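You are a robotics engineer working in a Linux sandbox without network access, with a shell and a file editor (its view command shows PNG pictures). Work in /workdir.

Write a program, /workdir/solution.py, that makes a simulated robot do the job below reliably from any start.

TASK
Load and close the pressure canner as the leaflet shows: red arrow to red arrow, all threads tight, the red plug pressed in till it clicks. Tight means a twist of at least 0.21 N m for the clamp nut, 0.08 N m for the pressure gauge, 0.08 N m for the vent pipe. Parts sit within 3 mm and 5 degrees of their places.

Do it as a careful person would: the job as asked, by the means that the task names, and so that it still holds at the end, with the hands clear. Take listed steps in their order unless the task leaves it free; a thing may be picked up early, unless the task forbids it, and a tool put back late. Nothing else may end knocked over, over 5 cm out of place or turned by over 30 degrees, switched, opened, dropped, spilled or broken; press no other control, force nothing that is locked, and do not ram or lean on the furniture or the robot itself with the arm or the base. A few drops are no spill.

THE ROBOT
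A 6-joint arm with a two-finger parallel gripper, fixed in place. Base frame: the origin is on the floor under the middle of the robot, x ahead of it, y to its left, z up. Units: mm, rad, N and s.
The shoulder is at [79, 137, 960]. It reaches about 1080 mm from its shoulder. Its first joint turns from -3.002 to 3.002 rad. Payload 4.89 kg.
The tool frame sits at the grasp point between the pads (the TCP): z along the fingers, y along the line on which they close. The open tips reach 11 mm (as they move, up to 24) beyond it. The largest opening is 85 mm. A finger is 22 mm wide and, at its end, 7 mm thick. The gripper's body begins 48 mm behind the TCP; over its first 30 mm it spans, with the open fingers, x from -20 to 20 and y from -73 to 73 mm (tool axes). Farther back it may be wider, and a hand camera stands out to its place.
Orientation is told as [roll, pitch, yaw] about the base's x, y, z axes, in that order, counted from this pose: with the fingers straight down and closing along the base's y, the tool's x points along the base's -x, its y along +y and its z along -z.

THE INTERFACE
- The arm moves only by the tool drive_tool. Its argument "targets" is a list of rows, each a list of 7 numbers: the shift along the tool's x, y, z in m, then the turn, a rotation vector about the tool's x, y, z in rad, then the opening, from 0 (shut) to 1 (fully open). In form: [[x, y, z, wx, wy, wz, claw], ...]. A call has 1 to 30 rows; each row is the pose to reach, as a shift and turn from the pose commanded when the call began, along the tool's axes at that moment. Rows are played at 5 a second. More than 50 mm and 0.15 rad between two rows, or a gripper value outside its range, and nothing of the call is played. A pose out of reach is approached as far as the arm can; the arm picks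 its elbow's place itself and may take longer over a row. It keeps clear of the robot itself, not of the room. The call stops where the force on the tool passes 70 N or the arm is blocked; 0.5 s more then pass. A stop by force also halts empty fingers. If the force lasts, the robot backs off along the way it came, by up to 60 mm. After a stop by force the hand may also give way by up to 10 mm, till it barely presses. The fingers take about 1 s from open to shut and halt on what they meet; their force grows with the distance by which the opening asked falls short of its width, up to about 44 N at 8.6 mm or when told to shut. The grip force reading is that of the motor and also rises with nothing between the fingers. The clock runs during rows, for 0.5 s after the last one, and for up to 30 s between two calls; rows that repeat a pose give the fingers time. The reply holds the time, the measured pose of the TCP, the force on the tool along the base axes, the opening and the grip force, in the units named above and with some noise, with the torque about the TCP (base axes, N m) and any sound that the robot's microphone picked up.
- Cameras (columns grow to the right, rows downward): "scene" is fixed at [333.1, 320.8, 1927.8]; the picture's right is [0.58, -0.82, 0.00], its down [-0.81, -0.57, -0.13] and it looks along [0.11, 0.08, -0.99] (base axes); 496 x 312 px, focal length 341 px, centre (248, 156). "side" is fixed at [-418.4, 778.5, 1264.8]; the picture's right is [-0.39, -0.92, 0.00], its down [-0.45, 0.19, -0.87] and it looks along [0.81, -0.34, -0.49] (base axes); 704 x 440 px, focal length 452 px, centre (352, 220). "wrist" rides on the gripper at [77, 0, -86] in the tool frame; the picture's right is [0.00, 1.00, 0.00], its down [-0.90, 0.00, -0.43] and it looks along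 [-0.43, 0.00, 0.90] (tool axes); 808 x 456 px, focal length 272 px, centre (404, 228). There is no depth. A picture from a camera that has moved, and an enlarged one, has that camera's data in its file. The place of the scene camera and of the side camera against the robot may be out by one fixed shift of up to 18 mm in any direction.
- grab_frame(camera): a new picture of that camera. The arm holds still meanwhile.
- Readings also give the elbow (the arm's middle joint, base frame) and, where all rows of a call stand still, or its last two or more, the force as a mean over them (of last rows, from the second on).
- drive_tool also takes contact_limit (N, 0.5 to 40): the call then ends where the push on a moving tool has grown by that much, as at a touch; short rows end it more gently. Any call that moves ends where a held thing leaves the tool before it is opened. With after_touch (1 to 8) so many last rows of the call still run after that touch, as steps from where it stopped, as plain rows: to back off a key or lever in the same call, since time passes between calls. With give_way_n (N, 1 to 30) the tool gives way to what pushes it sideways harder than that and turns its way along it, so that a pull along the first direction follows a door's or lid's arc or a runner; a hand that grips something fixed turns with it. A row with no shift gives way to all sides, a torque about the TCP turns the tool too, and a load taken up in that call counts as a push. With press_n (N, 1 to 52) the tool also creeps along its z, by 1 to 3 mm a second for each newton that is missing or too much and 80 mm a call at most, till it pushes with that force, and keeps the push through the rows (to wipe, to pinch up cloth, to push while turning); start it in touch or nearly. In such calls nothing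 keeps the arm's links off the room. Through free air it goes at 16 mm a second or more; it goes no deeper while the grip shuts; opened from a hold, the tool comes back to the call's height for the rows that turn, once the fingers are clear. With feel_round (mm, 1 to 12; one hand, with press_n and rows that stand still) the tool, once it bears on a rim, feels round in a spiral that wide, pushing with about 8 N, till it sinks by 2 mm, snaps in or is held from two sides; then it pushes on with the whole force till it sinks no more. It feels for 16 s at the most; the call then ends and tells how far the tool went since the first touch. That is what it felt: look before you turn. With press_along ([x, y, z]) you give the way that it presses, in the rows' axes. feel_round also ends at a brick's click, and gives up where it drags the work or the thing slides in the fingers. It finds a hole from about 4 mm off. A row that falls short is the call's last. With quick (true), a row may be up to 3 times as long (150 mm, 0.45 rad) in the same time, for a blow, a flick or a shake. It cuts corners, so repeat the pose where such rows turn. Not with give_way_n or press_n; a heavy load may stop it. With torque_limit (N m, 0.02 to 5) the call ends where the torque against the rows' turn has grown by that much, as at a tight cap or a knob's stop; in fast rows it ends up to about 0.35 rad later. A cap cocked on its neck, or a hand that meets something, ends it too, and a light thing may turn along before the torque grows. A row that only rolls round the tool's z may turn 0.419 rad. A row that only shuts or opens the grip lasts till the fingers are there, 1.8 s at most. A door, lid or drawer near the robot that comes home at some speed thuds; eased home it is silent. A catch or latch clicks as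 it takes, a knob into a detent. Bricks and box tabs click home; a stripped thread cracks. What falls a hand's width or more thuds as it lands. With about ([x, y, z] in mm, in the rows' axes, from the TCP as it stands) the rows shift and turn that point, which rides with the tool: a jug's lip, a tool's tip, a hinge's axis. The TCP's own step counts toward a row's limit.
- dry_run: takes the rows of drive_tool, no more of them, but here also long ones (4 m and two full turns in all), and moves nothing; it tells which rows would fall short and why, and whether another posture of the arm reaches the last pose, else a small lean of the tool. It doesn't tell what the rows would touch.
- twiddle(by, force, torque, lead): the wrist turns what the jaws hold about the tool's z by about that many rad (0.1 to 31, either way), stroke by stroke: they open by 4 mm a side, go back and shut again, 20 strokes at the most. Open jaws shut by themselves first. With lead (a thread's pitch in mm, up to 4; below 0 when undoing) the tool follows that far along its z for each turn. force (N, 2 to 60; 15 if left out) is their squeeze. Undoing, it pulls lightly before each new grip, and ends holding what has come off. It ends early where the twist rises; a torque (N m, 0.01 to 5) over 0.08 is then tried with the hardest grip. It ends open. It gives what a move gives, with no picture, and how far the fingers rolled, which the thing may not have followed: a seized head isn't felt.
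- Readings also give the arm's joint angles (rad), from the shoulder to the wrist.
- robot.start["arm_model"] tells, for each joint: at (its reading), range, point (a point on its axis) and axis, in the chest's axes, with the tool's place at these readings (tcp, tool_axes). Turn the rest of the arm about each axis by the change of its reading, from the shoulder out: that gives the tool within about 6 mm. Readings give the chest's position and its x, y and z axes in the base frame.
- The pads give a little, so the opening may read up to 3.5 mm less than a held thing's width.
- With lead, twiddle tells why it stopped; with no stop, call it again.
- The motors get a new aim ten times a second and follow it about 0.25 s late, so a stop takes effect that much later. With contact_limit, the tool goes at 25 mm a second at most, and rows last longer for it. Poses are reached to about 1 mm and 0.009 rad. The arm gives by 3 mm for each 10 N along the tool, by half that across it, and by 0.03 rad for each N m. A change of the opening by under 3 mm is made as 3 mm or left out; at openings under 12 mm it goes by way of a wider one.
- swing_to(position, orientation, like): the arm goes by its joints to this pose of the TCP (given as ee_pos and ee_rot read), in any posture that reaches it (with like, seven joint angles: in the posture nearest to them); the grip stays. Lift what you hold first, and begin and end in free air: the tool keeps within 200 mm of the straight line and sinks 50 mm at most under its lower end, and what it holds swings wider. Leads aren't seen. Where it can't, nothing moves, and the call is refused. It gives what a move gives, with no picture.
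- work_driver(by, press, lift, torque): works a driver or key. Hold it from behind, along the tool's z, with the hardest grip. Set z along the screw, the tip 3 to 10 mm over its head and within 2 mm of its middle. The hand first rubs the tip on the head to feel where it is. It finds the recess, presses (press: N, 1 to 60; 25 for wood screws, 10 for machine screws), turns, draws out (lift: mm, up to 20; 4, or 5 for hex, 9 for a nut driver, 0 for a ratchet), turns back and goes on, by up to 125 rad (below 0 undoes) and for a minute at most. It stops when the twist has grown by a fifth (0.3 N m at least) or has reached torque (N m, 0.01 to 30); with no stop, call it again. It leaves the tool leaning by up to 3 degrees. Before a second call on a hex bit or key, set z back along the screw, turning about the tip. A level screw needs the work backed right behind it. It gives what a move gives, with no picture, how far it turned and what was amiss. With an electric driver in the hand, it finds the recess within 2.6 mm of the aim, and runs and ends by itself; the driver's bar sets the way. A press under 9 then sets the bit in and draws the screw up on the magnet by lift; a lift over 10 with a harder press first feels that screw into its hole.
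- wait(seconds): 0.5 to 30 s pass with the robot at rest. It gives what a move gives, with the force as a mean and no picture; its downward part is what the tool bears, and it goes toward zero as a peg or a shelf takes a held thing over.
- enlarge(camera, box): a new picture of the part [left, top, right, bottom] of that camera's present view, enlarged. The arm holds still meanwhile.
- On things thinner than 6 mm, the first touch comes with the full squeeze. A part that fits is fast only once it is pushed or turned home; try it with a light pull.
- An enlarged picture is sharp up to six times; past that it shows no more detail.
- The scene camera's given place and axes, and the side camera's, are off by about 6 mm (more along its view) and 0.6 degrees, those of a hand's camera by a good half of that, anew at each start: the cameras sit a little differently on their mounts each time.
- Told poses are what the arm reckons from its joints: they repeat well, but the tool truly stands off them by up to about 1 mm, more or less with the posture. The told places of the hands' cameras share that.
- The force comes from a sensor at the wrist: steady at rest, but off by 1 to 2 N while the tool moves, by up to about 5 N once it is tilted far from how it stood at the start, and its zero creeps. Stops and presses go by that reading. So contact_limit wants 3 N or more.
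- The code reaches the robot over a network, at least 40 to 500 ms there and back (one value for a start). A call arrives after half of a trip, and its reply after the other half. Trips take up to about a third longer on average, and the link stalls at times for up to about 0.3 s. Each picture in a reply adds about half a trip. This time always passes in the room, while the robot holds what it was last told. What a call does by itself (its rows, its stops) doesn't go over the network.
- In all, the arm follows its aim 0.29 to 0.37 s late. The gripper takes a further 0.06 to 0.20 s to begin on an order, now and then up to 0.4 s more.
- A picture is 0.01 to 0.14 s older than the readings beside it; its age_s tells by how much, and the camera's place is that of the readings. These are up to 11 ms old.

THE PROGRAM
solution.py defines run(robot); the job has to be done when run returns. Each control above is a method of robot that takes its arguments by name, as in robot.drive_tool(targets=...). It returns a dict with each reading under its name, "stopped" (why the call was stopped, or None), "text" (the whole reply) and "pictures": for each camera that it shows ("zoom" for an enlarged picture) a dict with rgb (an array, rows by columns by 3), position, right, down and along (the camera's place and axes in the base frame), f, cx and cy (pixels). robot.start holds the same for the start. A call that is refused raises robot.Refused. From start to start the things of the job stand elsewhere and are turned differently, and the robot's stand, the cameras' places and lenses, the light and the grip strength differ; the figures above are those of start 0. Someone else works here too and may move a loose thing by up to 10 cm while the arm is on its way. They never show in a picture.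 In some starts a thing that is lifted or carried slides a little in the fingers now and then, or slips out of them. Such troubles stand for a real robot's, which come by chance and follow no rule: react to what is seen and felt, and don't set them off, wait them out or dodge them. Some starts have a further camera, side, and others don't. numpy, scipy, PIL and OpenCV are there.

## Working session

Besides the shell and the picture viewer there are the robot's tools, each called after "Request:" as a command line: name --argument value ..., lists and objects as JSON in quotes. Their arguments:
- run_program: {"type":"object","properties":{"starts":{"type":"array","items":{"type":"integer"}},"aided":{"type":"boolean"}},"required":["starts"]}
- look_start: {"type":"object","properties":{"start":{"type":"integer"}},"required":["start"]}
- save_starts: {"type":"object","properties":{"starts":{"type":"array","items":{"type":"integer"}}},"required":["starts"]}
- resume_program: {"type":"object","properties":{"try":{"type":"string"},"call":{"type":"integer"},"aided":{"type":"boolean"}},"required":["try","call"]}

Start 0 reads:
time: 0.0
ee_pos: [556.4, 66.0, 1114.0]
ee_rot: [-0.002, 0.0, 0.0]
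ft_force: [0.0, 0.0, 0.0]
moment: [0.0, 0.0, 0.0]
width: 85.2
gripper_force: 0.1
joint angles: [-0.138, -0.021, 0.0, 1.665, 1.646, 1.573, -0.14]
elbow: [52.0, 8.0, 1384.7]
chest position: [0.1, 0.1, 960.1]
chest axes: [[1.0, 0.0004, 0.0], [-0.0004, 1.0, 0.0], [0.0, 0.0, 1.0]]
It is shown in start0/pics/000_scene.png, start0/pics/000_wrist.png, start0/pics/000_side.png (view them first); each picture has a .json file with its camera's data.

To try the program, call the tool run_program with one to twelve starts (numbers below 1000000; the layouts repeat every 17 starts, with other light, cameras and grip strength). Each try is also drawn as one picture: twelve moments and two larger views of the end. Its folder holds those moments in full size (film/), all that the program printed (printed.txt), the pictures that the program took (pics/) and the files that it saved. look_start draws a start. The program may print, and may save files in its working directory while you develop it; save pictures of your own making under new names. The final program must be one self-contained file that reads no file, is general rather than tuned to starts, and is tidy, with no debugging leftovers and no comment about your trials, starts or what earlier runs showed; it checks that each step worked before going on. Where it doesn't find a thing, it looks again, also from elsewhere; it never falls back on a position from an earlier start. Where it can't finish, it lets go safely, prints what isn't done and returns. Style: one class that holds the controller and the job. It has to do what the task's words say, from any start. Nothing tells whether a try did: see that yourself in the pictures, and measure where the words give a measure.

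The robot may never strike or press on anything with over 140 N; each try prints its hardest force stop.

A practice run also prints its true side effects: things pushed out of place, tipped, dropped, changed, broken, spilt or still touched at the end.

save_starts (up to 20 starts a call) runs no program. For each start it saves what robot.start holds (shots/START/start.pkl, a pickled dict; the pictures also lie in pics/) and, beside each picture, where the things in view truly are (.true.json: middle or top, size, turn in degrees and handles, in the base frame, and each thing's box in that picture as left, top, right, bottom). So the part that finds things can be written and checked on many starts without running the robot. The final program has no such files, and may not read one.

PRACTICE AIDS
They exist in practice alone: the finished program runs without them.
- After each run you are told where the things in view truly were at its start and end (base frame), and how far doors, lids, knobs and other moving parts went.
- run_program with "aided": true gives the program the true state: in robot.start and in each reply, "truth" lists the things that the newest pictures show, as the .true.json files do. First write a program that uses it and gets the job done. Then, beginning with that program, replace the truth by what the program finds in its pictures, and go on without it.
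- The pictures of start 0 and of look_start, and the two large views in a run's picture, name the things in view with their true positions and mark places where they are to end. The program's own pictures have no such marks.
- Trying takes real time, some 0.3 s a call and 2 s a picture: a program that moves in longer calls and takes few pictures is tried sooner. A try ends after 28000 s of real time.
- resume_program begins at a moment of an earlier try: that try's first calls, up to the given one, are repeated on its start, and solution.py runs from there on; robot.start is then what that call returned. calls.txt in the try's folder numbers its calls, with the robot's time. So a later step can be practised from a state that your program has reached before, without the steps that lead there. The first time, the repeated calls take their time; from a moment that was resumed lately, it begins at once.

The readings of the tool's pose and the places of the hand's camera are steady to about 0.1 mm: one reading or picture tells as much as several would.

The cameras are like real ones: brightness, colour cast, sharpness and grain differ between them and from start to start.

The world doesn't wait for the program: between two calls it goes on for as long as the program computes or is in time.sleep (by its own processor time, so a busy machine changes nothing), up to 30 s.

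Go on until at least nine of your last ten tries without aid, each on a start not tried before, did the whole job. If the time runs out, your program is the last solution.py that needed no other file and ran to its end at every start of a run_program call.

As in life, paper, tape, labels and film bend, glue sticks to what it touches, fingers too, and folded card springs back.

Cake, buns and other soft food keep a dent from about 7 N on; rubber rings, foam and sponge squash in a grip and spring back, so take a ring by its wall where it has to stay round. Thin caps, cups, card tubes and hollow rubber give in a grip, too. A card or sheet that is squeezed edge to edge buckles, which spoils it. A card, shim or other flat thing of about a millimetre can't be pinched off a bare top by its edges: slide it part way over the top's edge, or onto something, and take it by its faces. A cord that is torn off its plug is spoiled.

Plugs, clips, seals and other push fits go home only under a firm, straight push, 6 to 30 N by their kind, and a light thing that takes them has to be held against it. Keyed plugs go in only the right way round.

```bash
cd /workdir; ls -laR . | head -50; cat start0/pics/*.json; nproc; free -g; python3 -c "import cv2, scipy, numpy; print(cv2.__version__, scipy.__version__, numpy.__version__)"; pip list 2>/dev/null
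```

```text
.:
total 16
drwxr-xr-x  4 agent agent 4096 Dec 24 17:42 .
drwxr-xr-x 22 root  root  4096 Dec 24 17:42 ..
drwxr-xr-x  2 agent agent 4096 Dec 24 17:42 pics
drwxr-xr-x  3 agent agent 4096 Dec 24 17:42 start0

./pics:
total 8
drwxr-xr-x 2 agent agent 4096 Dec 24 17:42 .
drwxr-xr-x 4 agent agent 4096 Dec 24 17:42 ..

./start0:
total 12
drwxr-xr-x 3 agent agent 4096 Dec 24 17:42 .
drwxr-xr-x 4 agent agent 4096 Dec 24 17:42 ..
drwxr-xr-x 2 agent agent 4096 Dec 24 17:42 pics

./start0/pics:
total 1188
drwxr-xr-x 2 agent agent   4096 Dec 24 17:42 .
drwxr-xr-x 3 agent agent   4096 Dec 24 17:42 ..
-rw-r--r-- 1 agent agent    195 Jan  1  1970 000_scene.json
-rw-r--r-- 1 agent agent 275525 Jan  1  1970 000_scene.png
-rw-r--r-- 1 agent agent    197 Jan  1  1970 000_side.json
-rw-r--r-- 1 agent agent 430049 Jan  1  1970 000_side.png
-rw-r--r-- 1 agent agent    189 Jan  1  1970 000_wrist.json
-rw-r--r-- 1 agent agent 483785 Jan  1  1970 000_wrist.png
{"position": [333.1, 320.8, 1927.8], "right": [0.5793, -0.8151, 0.0], "down": [-0.808, -0.5742, -0.1317], "along": [0.1074, 0.0763, -0.9913], "f": 341.0, "cx": 248.0, "cy": 156.0, "age_s": 0.039}{"position": [-418.4, 778.5, 1264.8], "right": [-0.3883, -0.9215, 0.0], "down": [-0.447, 0.1883, -0.8745], "along": [0.8059, -0.3395, -0.4851], "f": 452.0, "cx": 352.0, "cy": 220.0, "age_s": 0.035}{"position": [479.2, 66.2, 1199.0], "right": [0.0001, 1.0, -0.0002], "down": [0.9022, 0.0, 0.4314], "along": [0.4314, -0.0002, -0.9022], "f": 271.9, "cx": 404.0, "cy": 228.0, "age_s": 0.04}2
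               total        used        free      shared  buff/cache   available
Mem:               3           0           3           0           0           3
Swap:              0           0           0
4.12.0 1.16.1 2.3.5
```

View /workdir/start0/pics/000_scene.png

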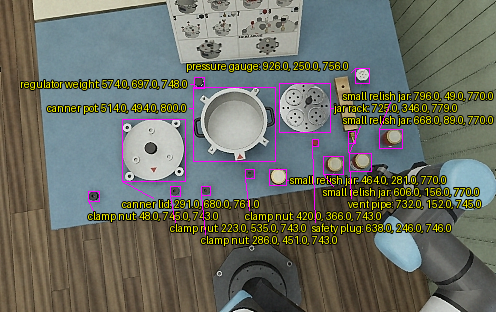

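View /workdir/start0/pics/000_wrist.png

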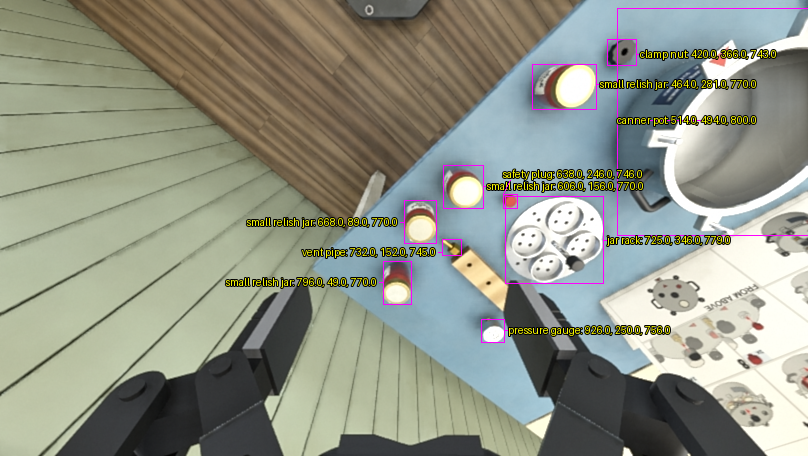

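View /workdir/start0/pics/000_side.png

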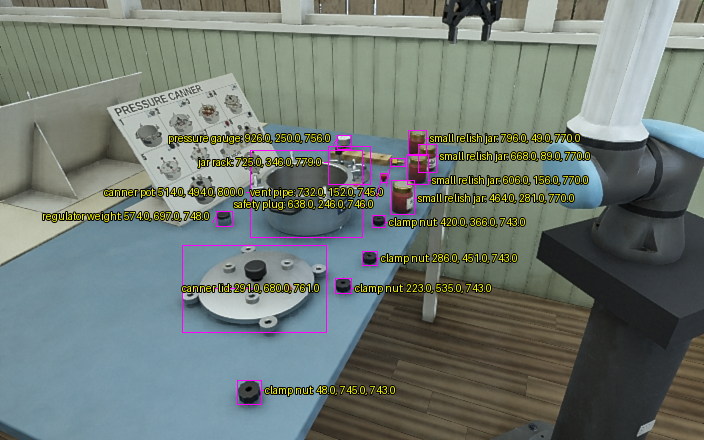

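Request:
save_starts --starts '[0,1,2,3,4,5,6,7,8,9,10,11,12,13,14,15,16]'

```text
shots/0: start.pkl, pics/000_scene.true.json, pics/000_wrist.true.json, pics/000_side.true.json
shots/1: start.pkl, pics/000_scene.true.json, pics/000_wrist.true.json, pics/000_side.true.json
shots/2: start.pkl, pics/000_scene.true.json, pics/000_wrist.true.json, pics/000_side.true.json
shots/3: start.pkl, pics/000_scene.true.json, pics/000_wrist.true.json, pics/000_side.true.json
shots/4: start.pkl, pics/000_scene.true.json, pics/000_wrist.true.json, pics/000_side.true.json
shots/5: start.pkl, pics/000_scene.true.json, pics/000_wrist.true.json, pics/000_side.true.json
shots/6: start.pkl, pics/000_scene.true.json, pics/000_wrist.true.json, pics/000_side.true.json
shots/7: start.pkl, pics/000_scene.true.json, pics/000_wrist.true.json, pics/000_side.true.json
shots/8: start.pkl, pics/000_scene.true.json, pics/000_wrist.true.json, pics/000_side.true.json
shots/9: start.pkl, pics/000_scene.true.json, pics/000_wrist.true.json, pics/000_side.true.json
shots/10: start.pkl, pics/000_scene.true.json, pics/000_wrist.true.json, pics/000_side.true.json
shots/11: start.pkl, pics/000_scene.true.json, pics/000_wrist.true.json, pics/000_side.true.json
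shots/12: start.pkl, pics/000_scene.true.json, pics/000_wrist.true.json, pics/000_side.true.json
shots/13: start.pkl, pics/000_scene.true.json, pics/000_wrist.true.json, pics/000_side.true.json
shots/14: start.pkl, pics/000_scene.true.json, pics/000_wrist.true.json, pics/000_side.true.json
shots/15: start.pkl, pics/000_scene.true.json, pics/000_wrist.true.json, pics/000_side.true.json
shots/16: start.pkl, pics/000_scene.true.json, pics/000_wrist.true.json, pics/000_side.true.json
```

```bash
cd /workdir; ls -R shots | head -60; cat shots/0/pics/*scene.true.json; python3 -c "
import pickle
s=pickle.load(open('shots/0/start.pkl','rb'))
for k,v in s.items():
    if k!='pictures': print(k,':',v)
for k,v in s['pictures'].items(): print(k,{a:(b if a!='rgb' else b.shape) for a,b in v.items()})
"
```

```text
shots:
0
1
10
11
12
13
14
15
16
2
3
4
5
6
7
8
9

shots/0:
pics
start.pkl

shots/0/pics:
000_scene.json
000_scene.png
000_scene.true.json
000_side.json
000_side.png
000_side.true.json
000_wrist.json
000_wrist.png
000_wrist.true.json

shots/1:
pics
start.pkl

shots/1/pics:
000_scene.json
000_scene.png
000_scene.true.json
000_side.json
000_side.png
000_side.true.json
000_wrist.json
000_wrist.png
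000_wrist.true.json

shots/10:
pics
start.pkl

shots/10/pics:
000_scene.json
000_scene.png
000_scene.true.json
000_side.json
000_side.png
000_side.true.json
{"time_s": 0.0, "things": [{"name": "canner pot", "centre": [514.0, 494.0, 800.0], "size": [276.0, 236.0, 131.0], "yaw": -44.0, "tilt": 0, "foot_top_z": [735.0, 866.0], "box": [193, 87, 275, 161]}, {"name": "jar rack", "centre": [725.0, 346.0, 779.0], "size": [180.0, 180.0, 88.0], "yaw": -51.0, "tilt": 0, "foot_top_z": [735.0, 823.0], "box": [279, 83, 330, 132]}, {"name": "small relish jar", "centre": [464.0, 281.0, 770.0], "size": [54.0, 54.0, 70.0], "yaw": -38.0, "tilt": 0, "foot_top_z": [735.0, 805.0], "box": [269, 169, 286, 185]}, {"name": "small relish jar", "centre": [606.0, 156.0, 770.0], "size": [54.0, 54.0, 70.0], "yaw": 6.0, "tilt": 0, "foot_top_z": [735.0, 805.0], "box": [323, 156, 343, 174]}, {"name": "small relish jar", "centre": [668.0, 89.0, 770.0], "size": [54.0, 54.0, 70.0], "yaw": -95.0, "tilt": 0, "foot_top_z": [735.0, 805.0], "box": [349, 153, 371, 171]}, {"name": "small relish jar", "centre": [796.0, 49.0, 770.0], "size": [54.0, 54.0, 70.0], "yaw": -3.0, "tilt": 0, "foot_top_z": [735.0, 805.0], "box": [379, 129, 402, 148]}, {"name": "canner lid", "centre": [291.0, 680.0, 761.0], "size": [212.0, 212.0, 53.0], "yaw": -49.0, "tilt": 0, "foot_top_z": [735.0, 788.0], "box": [122, 119, 185, 181]}, {"name": "regulator weight", "centre": [574.0, 697.0, 748.0], "size": [33.0, 32.0, 26.0], "yaw": -154.0, "tilt": 0, "foot_top_z": [735.0, 761.0], "box": [194, 77, 204, 88]}, {"name": "clamp nut", "centre": [48.0, 745.0, 743.0], "size": [32.0, 30.0, 17.0], "yaw": 107.0, "tilt": 0, "foot_top_z": [735.0, 752.0], "box": [88, 191, 99, 201]}, {"name": "clamp nut", "centre": [223.0, 535.0, 743.0], "size": [32.0, 30.0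, 17.0], "yaw": 115.0, "tilt": 0, "foot_top_z": [735.0, 752.0], "box": [170, 186, 180, 196]}, {"name": "clamp nut", "centre": [286.0, 451.0, 743.0], "size": [32.0, 30.0, 17.0], "yaw": -170.0, "tilt": 0, "foot_top_z": [735.0, 752.0], "box": [201, 186, 210, 195]}, {"name": "clamp nut", "centre": [420.0, 366.0, 743.0], "size": [32.0, 30.0, 17.0], "yaw": 88.0, "tilt": 0, "foot_top_z": [735.0, 752.0], "box": [245, 169, 254, 178]}, {"name": "pressure gauge", "centre": [926.0, 250.0, 756.0], "size": [45.0, 45.0, 42.0], "yaw": 148.0, "tilt": 0, "foot_top_z": [735.0, 777.0], "box": [355, 68, 369, 83]}, {"name": "vent pipe", "centre": [732.0, 152.0, 745.0], "size": [21.0, 24.0, 44.0], "yaw": -130.0, "tilt": 90, "foot_top_z": [735.0, 756.0], "box": [348, 131, 355, 143]}, {"name": "safety plug", "centre": [638.0, 246.0, 746.0], "size": [21.0, 21.0, 21.0], "yaw": 5.0, "tilt": 0, "foot_top_z": [735.0, 756.0], "box": [312, 139, 318, 146]}]}stopped : None
text : time: 0.0
ee_pos: [556.4, 66.0, 1114.0]
ee_rot: [-0.002, 0.0, 0.0]
ft_force: [0.0, 0.0, 0.0]
moment: [0.0, 0.0, 0.0]
width: 85.2
gripper_force: 0.1
joint angles: [-0.138, -0.021, 0.0, 1.665, 1.646, 1.573, -0.14]
elbow: [52.0, 8.0, 1384.7]
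chest position: [0.1, 0.1, 960.1]
chest axes: [[1.0, 0.0004, 0.0], [-0.0004, 1.0, 0.0], [0.0, 0.0, 1.0]]
time : 0.0
ee_pos : [556.4, 66.0, 1114.0]
ee_rot : [-0.002, 0.0, 0.0]
ft_force : [0.0, 0.0, 0.0]
moment : [0.0, 0.0, 0.0]
width : 85.2
gripper_force : 0.1
joint angles : [-0.138, -0.021, 0.0, 1.665, 1.646, 1.573, -0.14]
elbow : [52.0, 8.0, 1384.7]
chest position : [0.1, 0.1, 960.1]
chest axes : [[1.0, 0.0004, 0.0], [-0.0004, 1.0, 0.0], [0.0, 0.0, 1.0]]
arm_model : {'at': [-0.13858, -0.02025, 0.0, 1.66452, 1.64515, 1.57184, -0.13893], 'range': [[-2.96706, 2.96706], [-1.65806, 1.95477], [0.0, 0.0], [0.03491, 2.86234], [-1.15192, 4.76475], [-2.96706, 2.96706], [-3.05433, 3.05433]], 'point': [[60.0, 0.0, 0.0], [79.1, 136.7, 0.0], [79.1, 136.7, 0.0], [52.5, 8.1, 424.9], [439.7, -45.9, 396.1], [457.2, 79.9, 396.1], [556.3, 66.0, 296.2]], 'axis': [[0.0, 0.0, 1.0], [0.1381, 0.9904, 0.0], [0.0, 0.0, 0.0], [0.1381, 0.9904, 0.0], [-0.1381, -0.9904, 0.0], [-0.9904, 0.1381, -0.0008], [0.0007, -0.0012, -1.0]], 'slides': [False, False, False, False, False, False, False], 'tcp': [556.4, 65.8, 154.1], 'tool_axes': [[-1.0, -0.0004, -0.0007], [-0.0004, 1.0, -0.0012], [0.0007, -0.0012, -1.0]]}
scene {'position': array([ 333.1,  320.8, 1927.8]), 'right': array([ 0.5793, -0.8151,  0.    ]), 'down': array([-0.808 , -0.5742, -0.1317]), 'along': array([ 0.1074,  0.0763, -0.9913]), 'f': 341.0, 'cx': 248.0, 'cy': 156.0, 'age_s': 0.039, 'rgb': (312, 496, 3)}
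wrist {'position': array([ 479.2,   66.2, 1199. ]), 'right': array([ 1.e-04,  1.e+00, -2.e-04]), 'down': array([0.9022, 0.    , 0.4314]), 'along': array([ 4.314e-01, -2.000e-04, -9.022e-01]), 'f': 271.9, 'cx': 404.0, 'cy': 228.0, 'age_s': 0.04, 'rgb': (456, 808, 3)}
side {'position': array([-418.4,  778.5, 1264.8]), 'right': array([-0.3883, -0.9215,  0.    ]), 'down': array([-0.447 ,  0.1883, -0.8745]), 'along': array([ 0.8059, -0.3395, -0.4851]), 'f': 452.0, 'cx': 352.0, 'cy': 220.0, 'age_s': 0.035, 'rgb': (440, 704, 3)}
```

```bash
cd /workdir; mkdir -p v; cat > mont.py <<'E'
import pickle, numpy as np, cv2, sys
def load(s): return pickle.load(open(f'shots/{s}/start.pkl','rb'))
ims=[]
for s in range(17):
    st=load(s)
    print(s, st['ee_pos'], st['ee_rot'], st['joint angles'], st['chest position'], {k:(v['rgb'].shape, v['f']) for k,v in st['pictures'].items()}, st['pictures']['scene']['position'])
    im=st['pictures']['scene']['rgb'][:,:,::-1].copy()
    im=cv2.resize(im,(620,390),interpolation=cv2.INTER_CUBIC)
    cv2.putText(im,str(s),(5,25),0,0.9,(0,255,255),2)
    ims.append(im)
ims.append(ims[0]*0)
for k in range(2):
    cv2.imwrite(f'v/scene{k}.png',np.vstack([np.hstack(ims[k*9+r*3:k*9+r*3+3]) for r in range(3)]))
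E
python3 mont.py
```

```text
0 [556.4, 66.0, 1114.0] [-0.002, 0.0, 0.0] [-0.138, -0.021, 0.0, 1.665, 1.646, 1.573, -0.14] [0.1, 0.1, 960.1] {'scene': ((312, 496, 3), 341.0), 'wrist': ((456, 808, 3), 271.9), 'side': ((440, 704, 3), 452.0)} [ 333.1  320.8 1927.8]
1 [397.8, 364.0, 1031.9] [0.002, 0.0, 0.0] [0.548, 0.005, 0.0, 1.854, 1.859, 1.569, 0.548] [0.0, -0.0, 960.2] {'scene': ((312, 496, 3), 347.6), 'wrist': ((456, 808, 3), 271.9), 'side': ((440, 704, 3), 494.4)} [ 284.3  338.7 1923.1]
2 [166.2, 450.9, 1033.4] [0.0, 0.0, 0.0] [1.045, -0.079, 0.0, 1.929, 1.852, 1.571, 1.045] [-0.0, -0.0, 960.1] {'scene': ((312, 496, 3), 428.6), 'wrist': ((456, 808, 3), 271.9), 'side': ((440, 704, 3), 604.4)} [ 347.8  367.7 1918.7]
3 [587.1, 174.2, 1117.9] [0.0, 0.0, 0.0] [0.075, 0.112, 0.0, 1.517, 1.628, 1.571, 0.075] [-0.1, -0.1, 959.8] {'scene': ((312, 496, 3), 252.6), 'wrist': ((456, 808, 3), 271.9), 'side': ((440, 704, 3), 526.1)} [ 117.1  508.2 1892. ]
4 [580.5, 147.4, 1051.8] [0.002, 0.002, 0.0] [0.024, 0.099, 0.0, 1.698, 1.798, 1.569, 0.024] [0.0, -0.1, 960.0] {'scene': ((312, 496, 3), 395.2), 'wrist': ((456, 808, 3), 271.9), 'side': ((440, 704, 3), 583.3)} [ 166.   421.8 1937.8]
5 [304.8, 382.0, 1043.9] [-0.002, 0.0, 0.002] [0.702, -0.11, 0.0, 1.929, 1.82, 1.573, 0.7] [-0.0, 0.1, 960.1] {'scene': ((312, 496, 3), 296.0), 'wrist': ((456, 808, 3), 271.9), 'side': ((440, 704, 3), 507.7)} [ 416.1  289.6 1940.3]
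6 [550.3, 105.2, 1020.6] [0.0, 0.0, 0.001] [-0.059, 0.026, 0.0, 1.862, 1.888, 1.571, -0.061] [0.0, -0.1, 959.9] {'scene': ((312, 496, 3), 387.0), 'wrist': ((456, 808, 3), 271.9), 'side': ((440, 704, 3), 604.4)} [ 310.2  221.7 1884.6]
7 [560.2, -26.2, 1078.7] [0.0, 0.0, 0.0] [-0.323, -0.01, 0.0, 1.745, 1.735, 1.571, -0.325] [0.0, -0.1, 959.9] {'scene': ((312, 496, 3), 363.6), 'wrist': ((456, 808, 3), 271.9), 'side': ((440, 704, 3), 567.1)} [ 386.5  265.2 1909.5]
8 [374.2, 485.2, 1099.6] [0.0, 0.0, 0.0] [0.763, 0.171, 0.0, 1.494, 1.665, 1.571, 0.763] [-0.1, 0.0, 960.0] {'scene': ((312, 496, 3), 428.6), 'wrist': ((456, 808, 3), 271.9), 'side': ((440, 704, 3), 560.7)} [ 359.1  -78.1 2211.4]
9 [276.5, 370.5, 1020.6] [0.0, 0.0, 0.002] [0.724, -0.157, 0.0, 2.03, 1.873, 1.571, 0.723] [0.1, -0.0, 960.0] {'scene': ((312, 496, 3), 343.1), 'wrist': ((456, 808, 3), 271.9), 'side': ((440, 704, 3), 481.6)} [ 306.5  415.4 1931.3]
10 [510.3, 145.4, 1067.6] [0.002, 0.0, 0.0] [0.024, -0.073, 0.0, 1.834, 1.761, 1.569, 0.024] [-0.0, -0.0, 960.0] {'scene': ((312, 496, 3), 297.9), 'wrist': ((456, 808, 3), 271.9), 'side': ((440, 704, 3), 573.7)} [ 658.3  152.9 1897.6]
11 [545.6, 128.3, 1104.0] [0.0, 0.0, 0.0] [-0.012, -0.014, 0.0, 1.684, 1.67, 1.571, -0.012] [0.2, -0.1, 960.1] {'scene': ((312, 496, 3), 401.5), 'wrist': ((456, 808, 3), 271.9), 'side': ((440, 704, 3), 596.0)} [ 426.3  206.4 1931.5]
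12 [355.3, 392.2, 1038.4] [0.0, 0.0, 0.0] [0.649, -0.014, 0.0, 1.854, 1.84, 1.571, 0.649] [-0.1, -0.1, 960.0] {'scene': ((312, 496, 3), 375.4), 'wrist': ((456, 808, 3), 271.9), 'side': ((440, 704, 3), 554.2)} [ 689.4  562.9 1920.8]
13 [307.6, 463.1, 1099.7] [0.0, 0.0, 0.0] [0.822, 0.042, 0.0, 1.637, 1.681, 1.571, 0.822] [-0.1, 0.0, 960.0] {'scene': ((312, 496, 3), 393.4), 'wrist': ((456, 808, 3), 271.9), 'side': ((440, 704, 3), 522.6)} [6.0000e-01 5.2710e+02 2.2116e+03]
14 [412.9, 271.5, 1046.3] [-0.002, 0.0, 0.002] [0.351, -0.133, 0.0, 1.943, 1.81, 1.573, 0.351] [0.2, 0.0, 960.0] {'scene': ((312, 496, 3), 371.5), 'wrist': ((456, 808, 3), 271.9), 'side': ((440, 704, 3), 550.0)} [ 380.7  421.1 1997.7]
15 [362.5, 418.0, 1112.6] [0.0, 0.0, 0.0] [0.681, 0.017, 0.0, 1.63, 1.648, 1.571, 0.681] [-0.2, -0.0, 960.1] {'scene': ((312, 496, 3), 299.4), 'wrist': ((456, 808, 3), 271.9), 'side': ((440, 704, 3), 504.0)} [ 690.1  143.3 1832.3]
16 [229.5, 550.9, 1060.4] [0.0, 0.0, 0.0] [1.038, 0.18, 0.0, 1.585, 1.765, 1.571, 1.038] [-0.0, -0.1, 960.1] {'scene': ((312, 496, 3), 259.5), 'wrist': ((456, 808, 3), 271.9), 'side': ((440, 704, 3), 604.4)} [ 535.   355.1 1925. ]
```

View /workdir/v/scene0.png

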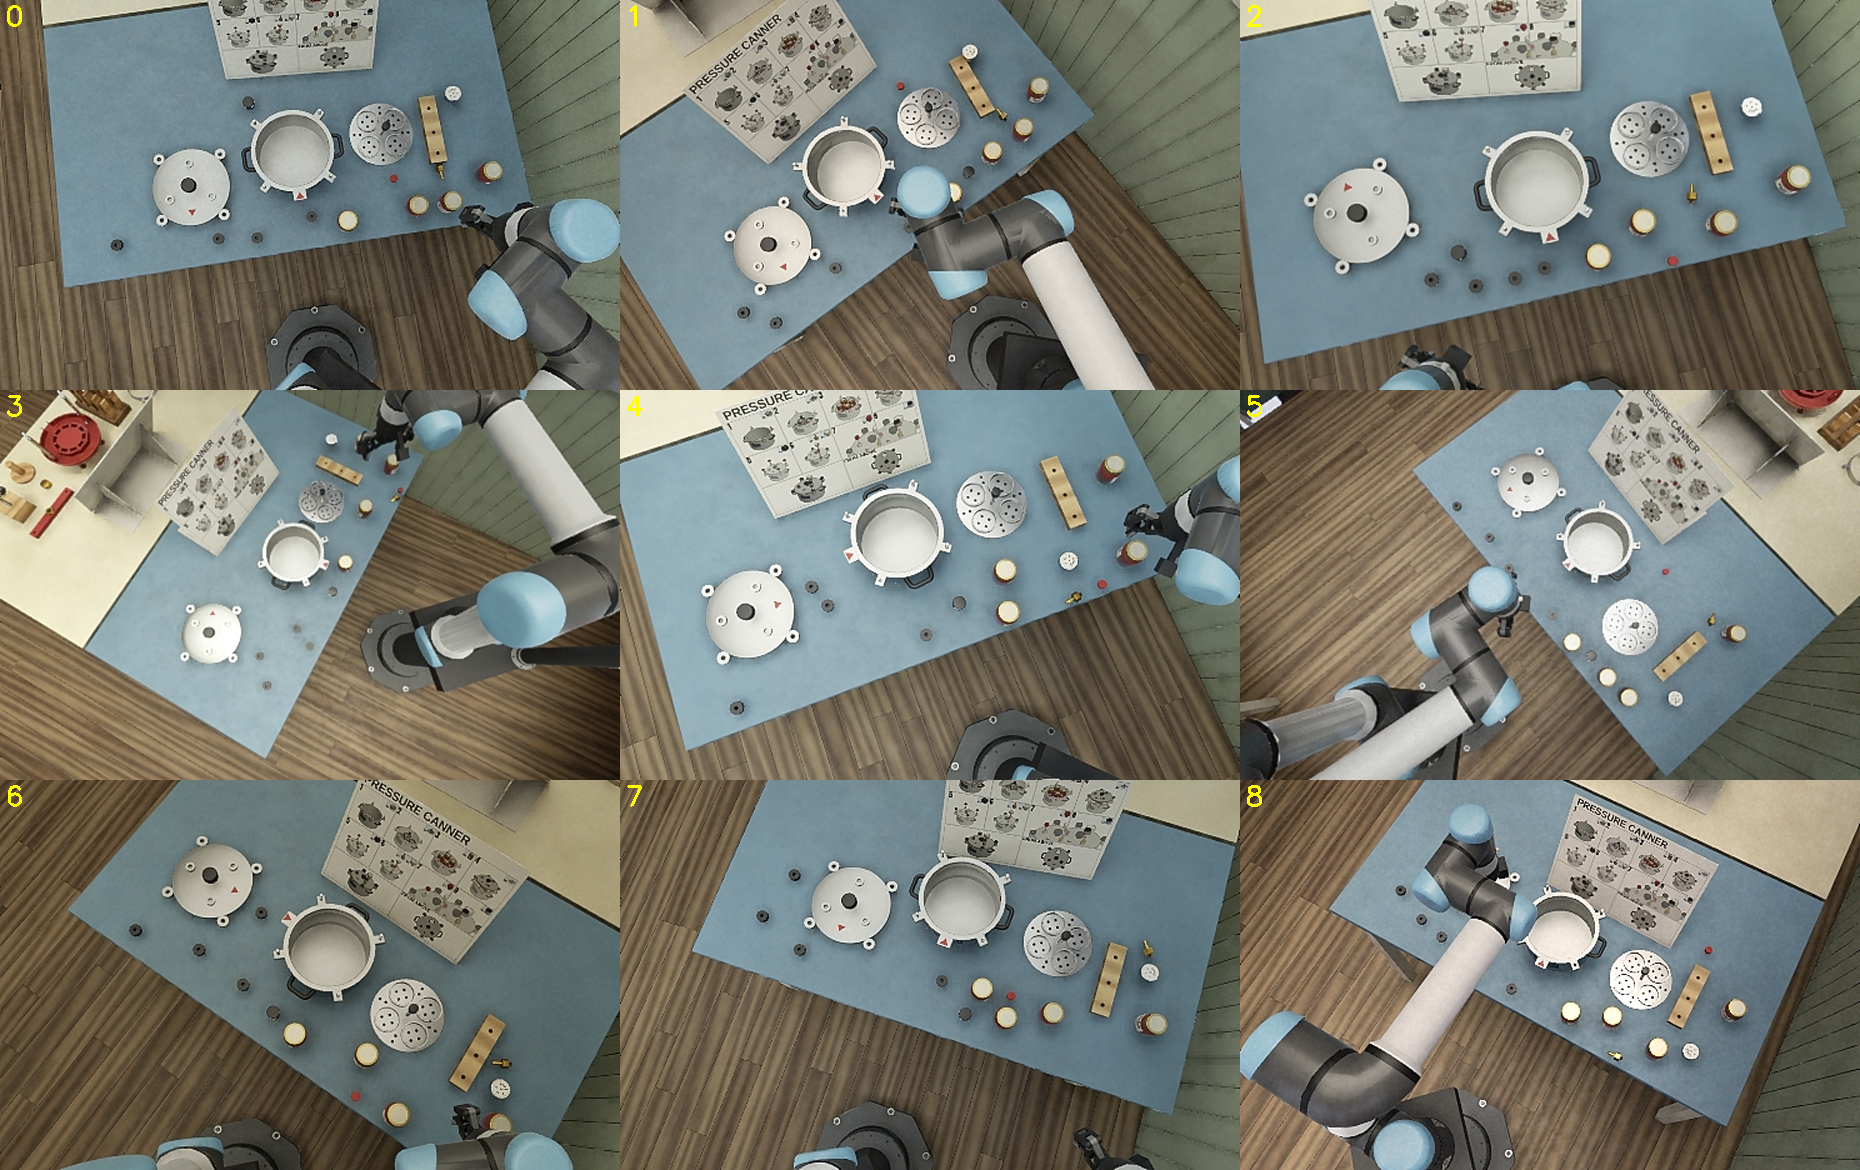

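View /workdir/v/scene1.png

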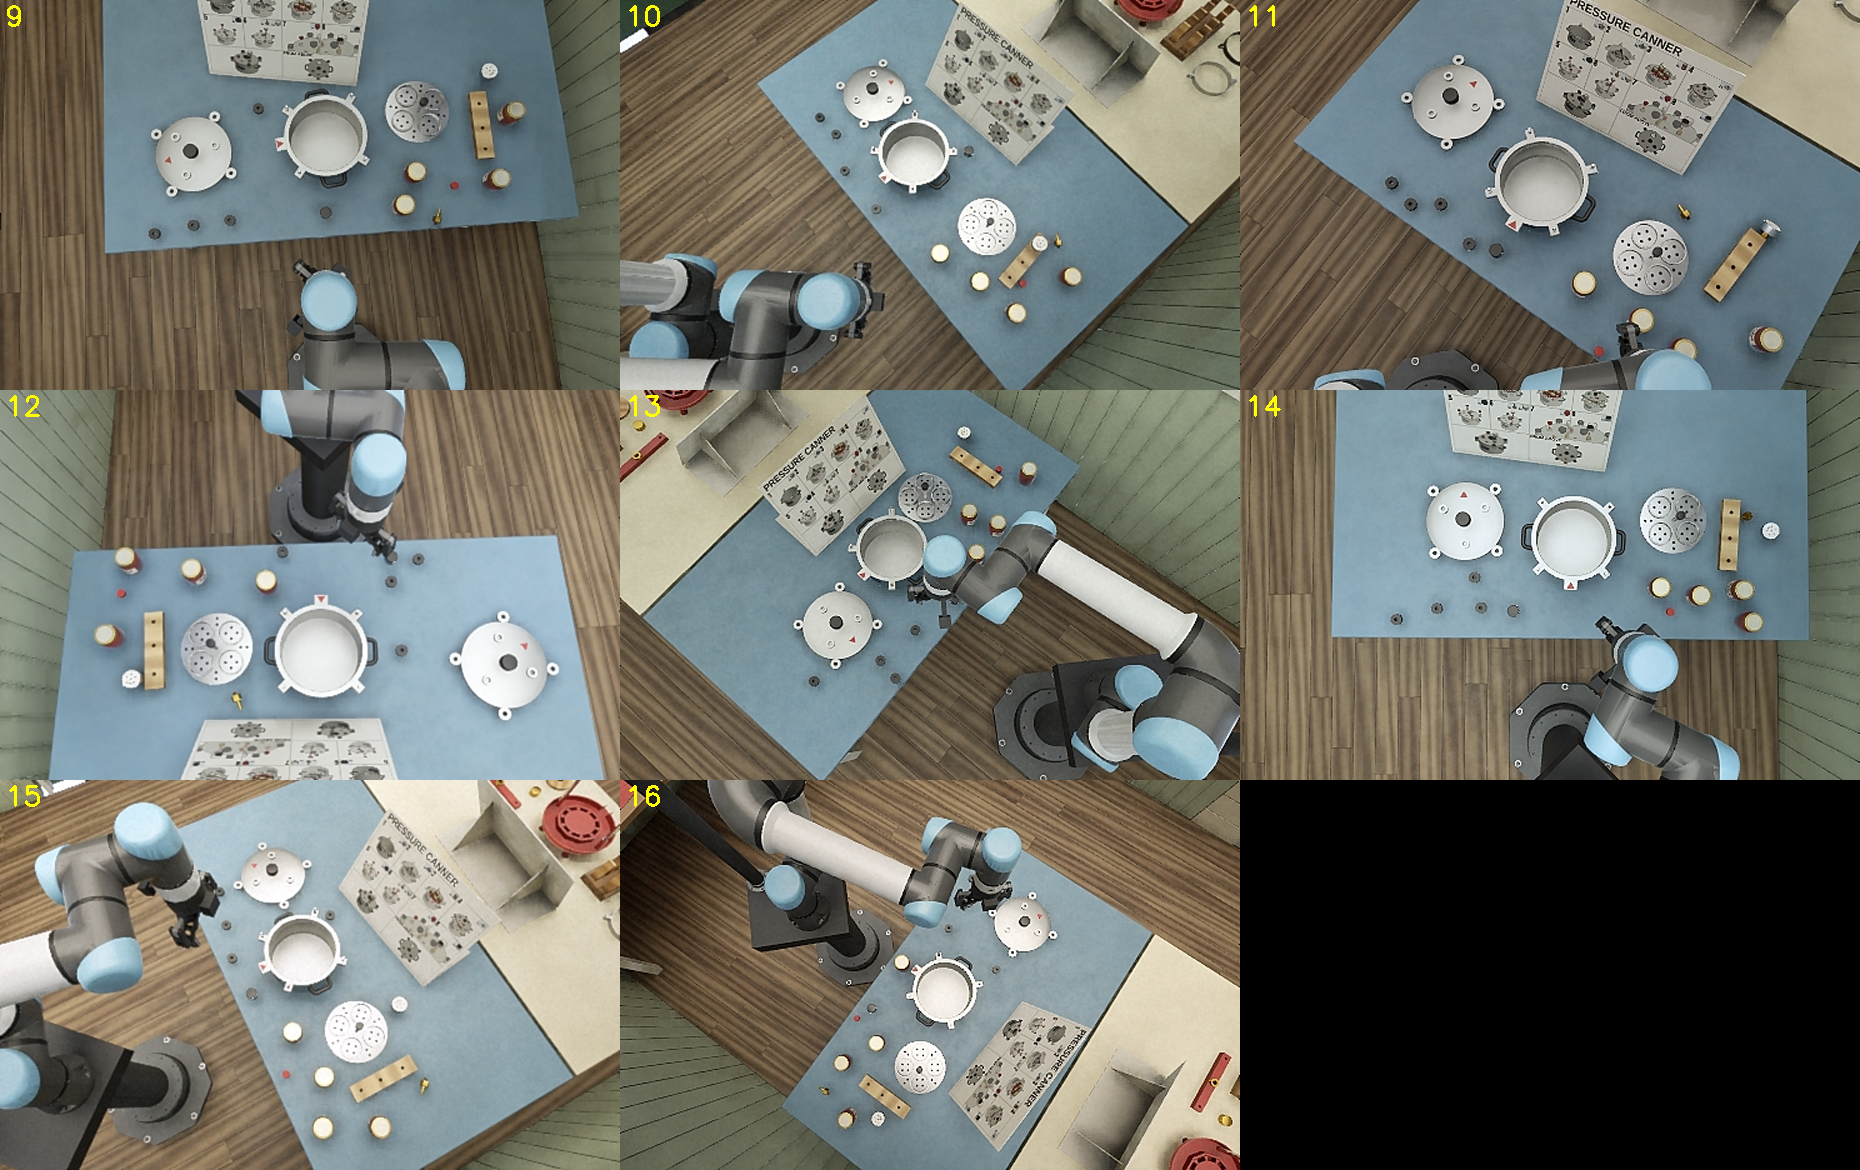

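```bash
cd /workdir; cat > truths.py <<'E'
import json,glob
def truth(s):
    d={}
    for f in sorted(glob.glob(f'shots/{s}/pics/*.true.json')):
        for t in json.load(open(f))['things']:
            d[(t['name'],tuple(t['centre']))]=t
    return list(d.values())
if __name__=='__main__':
  names=set()
  for s in range(17):
    for t in truth(s): names.add(t['name'])
  for n in sorted(names):
    print(n)
    for s in range(17):
        print('  ',s,[(t['centre'],t['yaw'],t['tilt']) + ((t['size'],t['foot_top_z']) if n not in('clamp nut','small relish jar') else ()) for t in truth(s) if t['name']==n])
E
python3 truths.py | sed 's/\.0//g'
```

```text
canner lid
   0 [([291, 680, 761], -49, 0, [212, 212, 53], [735, 788])]
   1 [([290, 774, 761], -48, 0, [212, 212, 53], [735, 788])]
   2 [([279, 833, 761], 151, 0, [212, 212, 53], [735, 788])]
   3 [([294, 834, 761], 72, 0, [212, 212, 53], [735, 788])]
   4 [([146, 875, 761], 42, 0, [212, 212, 53], [735, 788])]
   5 [([284, 847, 761], -58, 0, [212, 212, 53], [735, 788])]
   6 [([154, 831, 761], 51, 0, [212, 212, 53], [735, 788])]
   7 [([378, 714, 761], -46, 0, [212, 212, 53], [735, 788])]
   8 [([356, 718, 761], -145, 0, [212, 212, 53], [735, 788])]
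   9 [([306, 861, 761], -122, 0, [212, 212, 53], [735, 788])]
   10 [([398, 813, 761], 126, 0, [212, 212, 53], [735, 788])]
   11 [([290, 823, 761], 120, 0, [212, 212, 53], [735, 788])]
   12 [([257, 820, 761], -98, 0, [212, 212, 53], [735, 788])]
   13 [([353, 759, 761], -51, 0, [212, 212, 53], [735, 788])]
   14 [([357, 757, 761], 137, 0, [212, 212, 53], [735, 788])]
   15 [([345, 791, 761], -98, 0, [212, 212, 53], [735, 788])]
   16 [([222, 765, 761], -166, 0, [212, 212, 53], [735, 788])]
canner pot
   0 [([514, 494, 800], -44, 0, [276, 236, 131], [735, 866])]
   1 [([510, 592, 800], -35, 0, [276, 236, 131], [735, 866])]
   2 [([526, 526, 800], -45, 0, [276, 236, 131], [735, 866])]
   3 [([466, 466, 800], -39, 0, [276, 236, 131], [735, 866])]
   4 [([444, 633, 800], -128, 0, [276, 236, 131], [735, 866])]
   5 [([519, 622, 800], -47, 0, [276, 236, 131], [735, 866])]
   6 [([402, 575, 800], -137, 0, [276, 236, 131], [735, 866])]
   7 [([622, 565, 800], -48, 0, [276, 236, 131], [735, 866])]
   8 [([542, 459, 800], -42, 0, [276, 236, 131], [735, 866])]
   9 [([553, 611, 800], -128, 0, [276, 236, 131], [735, 866])]
   10 [([554, 568, 800], -41, 0, [276, 236, 131], [735, 866])]
   11 [([467, 535, 800], -42, 0, [276, 236, 131], [735, 866])]
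   12 [([540, 465, 800], -47, 0, [276, 236, 131], [735, 866])]
   13 [([543, 582, 800], -139, 0, [276, 236, 131], [735, 866])]
   14 [([513, 503, 800], -49, 0, [276, 236, 131], [735, 866])]
   15 [([525, 526, 800], -45, 0, [276, 236, 131], [735, 866])]
   16 [([419, 419, 800], -45, 0, [276, 236, 131], [735, 866])]
clamp nut
   0 [([48, 745, 743], 107, 0), ([223, 535, 743], 115, 0), ([286, 451, 743], -170, 0), ([420, 366, 743], 88, 0)]
   1 [([92, 723, 743], 3, 0), ([255, 595, 743], -108, 0), ([105, 813, 743], -13, 0), ([393, 419, 743], 151, 0)]
   2 [([342, 472, 743], 5, 0), ([244, 623, 743], 128, 0), ([394, 429, 743], -15, 0), ([284, 535, 743], 25, 0)]
   3 [([167, 690, 743], 47, 0), ([64, 690, 743], 121, 0), ([151, 510, 743], -78, 0), ([224, 539, 743], 17, 0)]
   4 [([241, 716, 743], 131, 0), ([276, 471, 743], 40, 0), ([-61, 798, 743], -20, 0), ([265, 772, 743], -120, 0)]
   5 [([251, 541, 743], 77, 0), ([51, 740, 743], -69, 0), ([407, 400, 743], 12, 0), ([174, 640, 743], 110, 0)]
   6 [([-57, 731, 743], 106, 0), ([265, 718, 743], 5, 0), ([95, 649, 743], -41, 0), ([191, 538, 743], -36, 0)]
   7 [([275, 860, 743], -114, 0), ([154, 791, 743], -176, 0), ([206, 663, 743], -120, 0), ([502, 424, 743], -118, 0)]
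   8 [([217, 570, 743], -63, 0), ([172, 640, 743], 55, 0), ([374, 360, 743], -151, 0), ([131, 751, 743], 82, 0)]
   9 [([520, 812, 743], -140, 0), ([160, 728, 743], -27, 0), ([74, 792, 743], 75, 0), ([234, 662, 743], -115, 0)]
   10 [([291, 653, 743], 128, 0), ([454, 411, 743], -41, 0), ([227, 709, 743], 72, 0), ([338, 528, 743], 101, 0)]
   11 [([226, 557, 743], -67, 0), ([154, 569, 743], -179, 0), ([114, 631, 743], 40, 0), ([281, 447, 743], -16, 0)]
   12 [([187, 492, 743], -156, 0), ([283, 479, 743], 113, 0), ([416, 216, 743], 174, 0), ([402, 614, 743], 12, 0)]
   13 [([232, 639, 743], 97, 0), ([175, 599, 743], -70, 0), ([313, 526, 743], 158, 0), ([191, 837, 743], 8, 0)]
   14 [([137, 642, 743], 85, 0), ([38, 698, 743], -139, 0), ([223, 560, 743], 93, 0), ([267, 631, 743], -154, 0)]
   15 [([266, 574, 743], 44, 0), ([201, 680, 743], 127, 0), ([325, 475, 743], -42, 0), ([568, 707, 743], 90, 0)]
   16 [([192, 489, 743], 85, 0), ([106, 583, 743], -97, 0), ([376, 634, 743], -132, 0), ([12, 614, 743], 8, 0)]
fittings holder
   0 []
   1 []
   2 []
   3 [([781, 202, 745], -45, 0, [45, 190, 20], [735, 755])]
   4 [([746, 308, 745], -45, 0, [45, 190, 20], [735, 755])]
   5 []
   6 [([711, 273, 745], -45, 0, [45, 190, 20], [735, 755])]
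   7 []
   8 []
   9 []
   10 []
   11 []
   12 []
   13 []
   14 []
   15 []
   16 []
jar rack
   0 [([725, 346, 779], -51, 0, [180, 180, 88], [735, 823])]
   1 [([712, 412, 779], -45, 0, [180, 180, 88], [735, 823])]
   2 [([770, 383, 779], 41, 0, [180, 180, 88], [735, 823])]
   3 [([677, 306, 779], -45, 0, [180, 180, 88], [735, 823])]
   4 [([647, 458, 779], -45, 0, [180, 180, 88], [735, 823])]
   5 [([659, 386, 779], -52, 0, [180, 180, 88], [735, 823])]
   6 [([572, 392, 779], -42, 0, [180, 180, 88], [735, 823])]
   7 [([821, 380, 779], 121, 0, [180, 180, 88], [735, 823])]
   8 [([740, 289, 779], -41, 0, [180, 180, 88], [735, 823])]
   9 [([807, 468, 779], -60, 0, [180, 180, 88], [735, 823])]
   10 [([803, 386, 779], -47, 0, [180, 180, 88], [735, 823])]
   11 [([701, 340, 779], -40, 0, [180, 180, 88], [735, 823])]
   12 [([712, 271, 779], -45, 0, [180, 180, 88], [735, 823])]
   13 [([759, 453, 779], -140, 0, [180, 180, 88], [735, 823])]
   14 [([760, 362, 779], 136, 0, [180, 180, 88], [735, 823])]
   15 [([747, 377, 779], -45, 0, [180, 180, 88], [735, 823])]
   16 [([672, 301, 779], 35, 0, [180, 180, 88], [735, 823])]
pressure gauge
   0 [([926, 250, 756], 148, 0, [45, 45, 42], [735, 777])]
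   1 [([910, 324, 756], -10, 0, [45, 45, 42], [735, 777])]
   2 [([941, 226, 756], -45, 0, [45, 45, 42], [735, 777])]
   3 [([909, 196, 756], -13, 0, [45, 45, 42], [735, 777])]
   4 [([578, 233, 756], 1, 0, [45, 45, 42], [735, 777])]
   5 [([799, 180, 756], 41, 0, [45, 45, 42], [735, 777])]
   6 [([730, 182, 756], 121, 0, [45, 45, 42], [735, 777])]
   7 [([978, 207, 756], 75, 0, [45, 45, 42], [735, 777])]
   8 [([795, 49, 756], -82, 0, [45, 45, 42], [735, 777])]
   9 [([1012, 387, 756], 0, 0, [45, 45, 42], [735, 777])]
   10 [([955, 338, 768], -38, 0, [45, 45, 42], [747, 789])]
   11 [([987, 349, 751], 102, 53, [45, 45, 42], [713, 789])]
   12 [([901, 184, 756], 133, 0, [45, 45, 42], [735, 777])]
   13 [([971, 298, 756], -157, 0, [45, 45, 42], [735, 777])]
   14 [([912, 164, 756], 176, 0, [45, 45, 42], [735, 777])]
   15 [([842, 482, 756], -139, 0, [45, 45, 42], [735, 777])]
   16 [([809, 137, 756], -150, 0, [45, 45, 42], [735, 777])]
regulator weight
   0 [([574, 697, 748], -154, 0, [33, 32, 26], [735, 761])]
   1 [([568, 279, 748], -115, 0, [33, 32, 26], [735, 761])]
   2 [([324, 605, 748], -97, 0, [33, 32, 26], [735, 761])]
   3 [([315, 373, 748], 27, 0, [33, 32, 26], [735, 761])]
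   4 [([377, 430, 748], -103, 0, [33, 32, 26], [735, 761])]
   5 [([539, 284, 748], 141, 0, [33, 32, 26], [735, 761])]
   6 [([253, 455, 748], -81, 0, [33, 32, 26], [735, 761])]
   7 [([516, 320, 748], -176, 0, [33, 32, 26], [735, 761])]
   8 [([289, 520, 748], -129, 0, [33, 32, 26], [735, 761])]
   9 [([418, 477, 748], 55, 0, [33, 32, 26], [735, 761])]
   10 [([733, 626, 748], -30, 0, [33, 32, 26], [735, 761])]
   11 [([343, 419, 748], -34, 0, [33, 32, 26], [735, 761])]
   12 [([234, 437, 748], 10, 0, [33, 32, 26], [735, 761])]
   13 [([398, 396, 748], -105, 0, [33, 32, 26], [735, 761])]
   14 [([279, 492, 748], 32, 0, [33, 32, 26], [735, 761])]
   15 [([423, 387, 748], -43, 0, [33, 32, 26], [735, 761])]
   16 [([440, 164, 748], -138, 0, [33, 32, 26], [735, 761])]
safety plug
   0 [([638, 246, 746], 5, 0, [21, 21, 21], [735, 756])]
   1 [([789, 506, 746], 78, 0, [21, 21, 21], [735, 756])]
   2 [([554, 202, 746], 131, 0, [21, 21, 21], [735, 756])]
   3 [([629, -4, 746], -60, 0, [21, 21, 21], [735, 756])]
   4 [([565, 134, 746], 126, 0, [21, 21, 21], [735, 756])]
   5 [([763, 575, 746], 80, 0, [21, 21, 21], [735, 756])]
   6 [([407, 226, 746], 75, 0, [21, 21, 21], [735, 756])]
   7 [([643, 310, 746], 138, 0, [21, 21, 21], [735, 756])]
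   8 [([955, 316, 746], 64, 0, [21, 21, 21], [735, 756])]
   9 [([704, 259, 746], -118, 0, [21, 21, 21], [735, 756])]
   10 [([914, 221, 746], -3, 0, [21, 21, 21], [735, 756])]
   11 [([535, 154, 746], 136, 0, [21, 21, 21], [735, 756])]
   12 [([781, -7, 746], -71, 0, [21, 21, 21], [735, 756])]
   13 [([834, 196, 746], 76, 0, [21, 21, 21], [735, 756])]
   14 [([576, 194, 746], 127, 0, [21, 21, 21], [735, 756])]
   15 [([595, 201, 746], 104, 0, [21, 21, 21], [735, 756])]
   16 [([466, 107, 746], -22, 0, [21, 21, 21], [735, 756])]
small relish jar
   0 [([464, 281, 770], -38, 0), ([606, 156, 770], 6, 0), ([668, 89, 770], -95, 0), ([796, 49, 770], -3, 0)]
   1 [([496, 316, 770], 26, 0), ([824, 124, 770], -67, 0), ([625, 225, 770], -102, 0), ([702, 150, 770], -12, 0)]
   2 [([473, 345, 770], -19, 0), ([587, 302, 770], -76, 0), ([675, 156, 770], -178, 0), ([842, 72, 770], -98, 0)]
   3 [([398, 303, 770], -41, 0), ([583, 162, 770], 172, 0), ([855, 83, 770], 137, 0), ([735, 1, 770], -53, 0)]
   4 [([399, 318, 770], -26, 0), ([487, 363, 770], 19, 0), ([658, 101, 770], 155, 0), ([842, 224, 770], 0, 0)]
   5 [([474, 319, 770], 62, 0), ([588, 225, 770], 43, 0), ([655, 173, 770], 102, 0), ([974, 390, 770], -126, 0)]
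   6 [([448, 312, 770], -36, 0), ([295, 387, 770], -81, 0), ([699, 108, 770], 43, 0), ([487, 171, 770], -68, 0)]
   7 [([578, 356, 770], 42, 0), ([598, 266, 770], 33, 0), ([705, 226, 770], 123, 0), ([913, 94, 770], -135, 0)]
   8 [([513, 238, 770], 20, 0), ([617, 195, 770], -24, 0), ([707, 81, 770], 41, 0), ([949, 123, 770], -78, 0)]
   9 [([565, 332, 770], -144, 0), ([653, 364, 770], 140, 0), ([781, 187, 770], 169, 0), ([955, 268, 770], -164, 0)]
   10 [([664, 285, 770], 156, 0), ([784, 214, 770], 136, 0), ([890, 137, 770], -151, 0), ([1044, 250, 770], 118, 0)]
   11 [([529, 303, 770], -60, 0), ([638, 202, 770], -51, 0), ([713, 123, 770], -52, 0), ([901, 113, 770], -132, 0)]
   12 [([511, 254, 770], -46, 0), ([870, 67, 770], 7, 0), ([616, 96, 770], -158, 0), ([708, -49, 770], 119, 0)]
   13 [([526, 316, 770], -107, 0), ([667, 321, 770], -52, 0), ([796, 108, 770], 14, 0), ([619, 236, 770], -72, 0)]
   14 [([701, 36, 770], 38, 0), ([597, 265, 770], -87, 0), ([656, 178, 770], -76, 0), ([743, 111, 770], -143, 0)]
   15 [([697, 223, 770], -140, 0), ([580, 309, 770], -88, 0), ([868, 149, 770], -143, 0), ([730, 103, 770], 142, 0)]
   16 [([301, 299, 770], -33, 0), ([563, 171, 770], 99, 0), ([789, 37, 770], -171, 0), ([609, 46, 770], -41, 0)]
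vent pipe
   0 [([732, 152, 745], -130, 90, [21, 24, 44], [735, 756])]
   1 [([749, 210, 745], 43, 90, [21, 24, 44], [735, 756])]
   2 [([708, 240, 745], 28, 90, [21, 24, 44], [735, 756])]
   3 [([603, 26, 745], 108, 90, [21, 24, 44], [735, 756])]
   4 [([505, 183, 745], 145, 90, [21, 24, 44], [735, 756])]
   5 [([917, 433, 745], 72, 90, [21, 24, 44], [735, 756])]
   6 [([761, 237, 745], 164, 90, [21, 24, 44], [735, 756])]
   7 [([1020, 263, 745], 81, 90, [21, 24, 44], [735, 756])]
   8 [([599, 99, 745], 140, 90, [21, 24, 44], [735, 756])]
   9 [([608, 240, 745], 23, 90, [21, 24, 44], [735, 756])]
   10 [([1019, 357, 745], 95, 90, [21, 24, 44], [735, 756])]
   11 [([804, 433, 745], 112, 90, [21, 24, 44], [735, 756])]
   12 [([766, 401, 745], 66, 90, [21, 24, 44], [735, 756])]
   13 [([640, 117, 745], -158, 90, [21, 24, 44], [735, 756])]
   14 [([902, 233, 750], -25, 65, [21, 24, 44], [731, 769])]
   15 [([963, 287, 745], -92, 90, [21, 24, 44], [735, 756])]
   16 [([692, -39, 745], -132, 90, [21, 24, 44], [735, 756])]
```

```bash
cd /workdir; cat > lib.py <<'E'
import numpy as np, cv2, pickle
from scipy.spatial.transform import Rotation as Rot
R0=np.diag([-1.,1.,-1.])
def R_of(rpy): return Rot.from_euler('xyz',rpy).as_matrix()@R0
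def rpy_of(R): return Rot.from_matrix(R@R0.T).as_euler('xyz')
class Arm:
    def __init__(s,robot):
        s.r=robot; s.last=robot.start
        s.p=np.array(s.last['ee_pos'],float); s.R=R_of(s.last['ee_rot']); s.g=1.0
    def sync(s):
        s.p=np.array(s.last['ee_pos'],float); s.R=R_of(s.last['ee_rot'])
    def go(s,p,R=None,g=None,step=45,astep=0.14,hold=0,**kw):
        p=np.array(p,float); R=s.R if R is None else R; g=s.g if g is None else g
        while True:
            d=s.R.T@(p-s.p); w=Rot.from_matrix(s.R.T@R).as_rotvec()
            n=int(max(1,np.ceil(np.linalg.norm(d)/step),np.ceil(np.linalg.norm(w)/astep)))
            m=min(n,30-hold)
            rows=[list(d*k/n/1000)+list(w*k/n)+[g] for k in range(1,m+1)]
            rows+=[rows[-1]]*hold
            s.last=s.r.drive_tool(targets=rows,**kw)
            s.g=g
            if s.last['stopped']:
                print('stopped',s.last['stopped']); s.sync(); return s.last
            s.p=s.p+s.R@d*m/n; s.R=s.R@Rot.from_rotvec(w*m/n).as_matrix()
            if m==n: return s.last
E
cat > solution.py <<'E'
import sys; sys.path.insert(0,'/workdir')
E
cat lib.py > solution.py; cat >> solution.py <<'E'
def run(robot):
    a=Arm(robot)
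    r=robot.enlarge(camera='side',box=[100,65,290,230]); print(r['text']); print({k:{a:(b if a!='rgb' else b.shape) for a,b in v.items()} for k,v in r['pictures'].items()})
    r=robot.enlarge(camera='scene',box=[160,0,310,70]); print({k:{a:(b if a!='rgb' else b.shape) for a,b in v.items()} for k,v in r['pictures'].items()})
    r=a.go([600,600,1130],R_of([0,0,np.pi/4])); print(r['text']); print(r.keys(), r['pictures'].keys())
    r=a.go([680,680,1080],R_of([0,-0.3,np.pi/4])); print(r['text'])
    r=robot.grab_frame(camera='wrist'); print(r['text'])
    for b in ([200,0,608,228],[200,114,608,342],[200,228,608,456]):
        r=robot.enlarge(camera='wrist',box=b)
    print({k:{a:(b if a!='rgb' else b.shape) for a,b in v.items()} for k,v in r['pictures'].items()})
E
```

```text
(no output)
```

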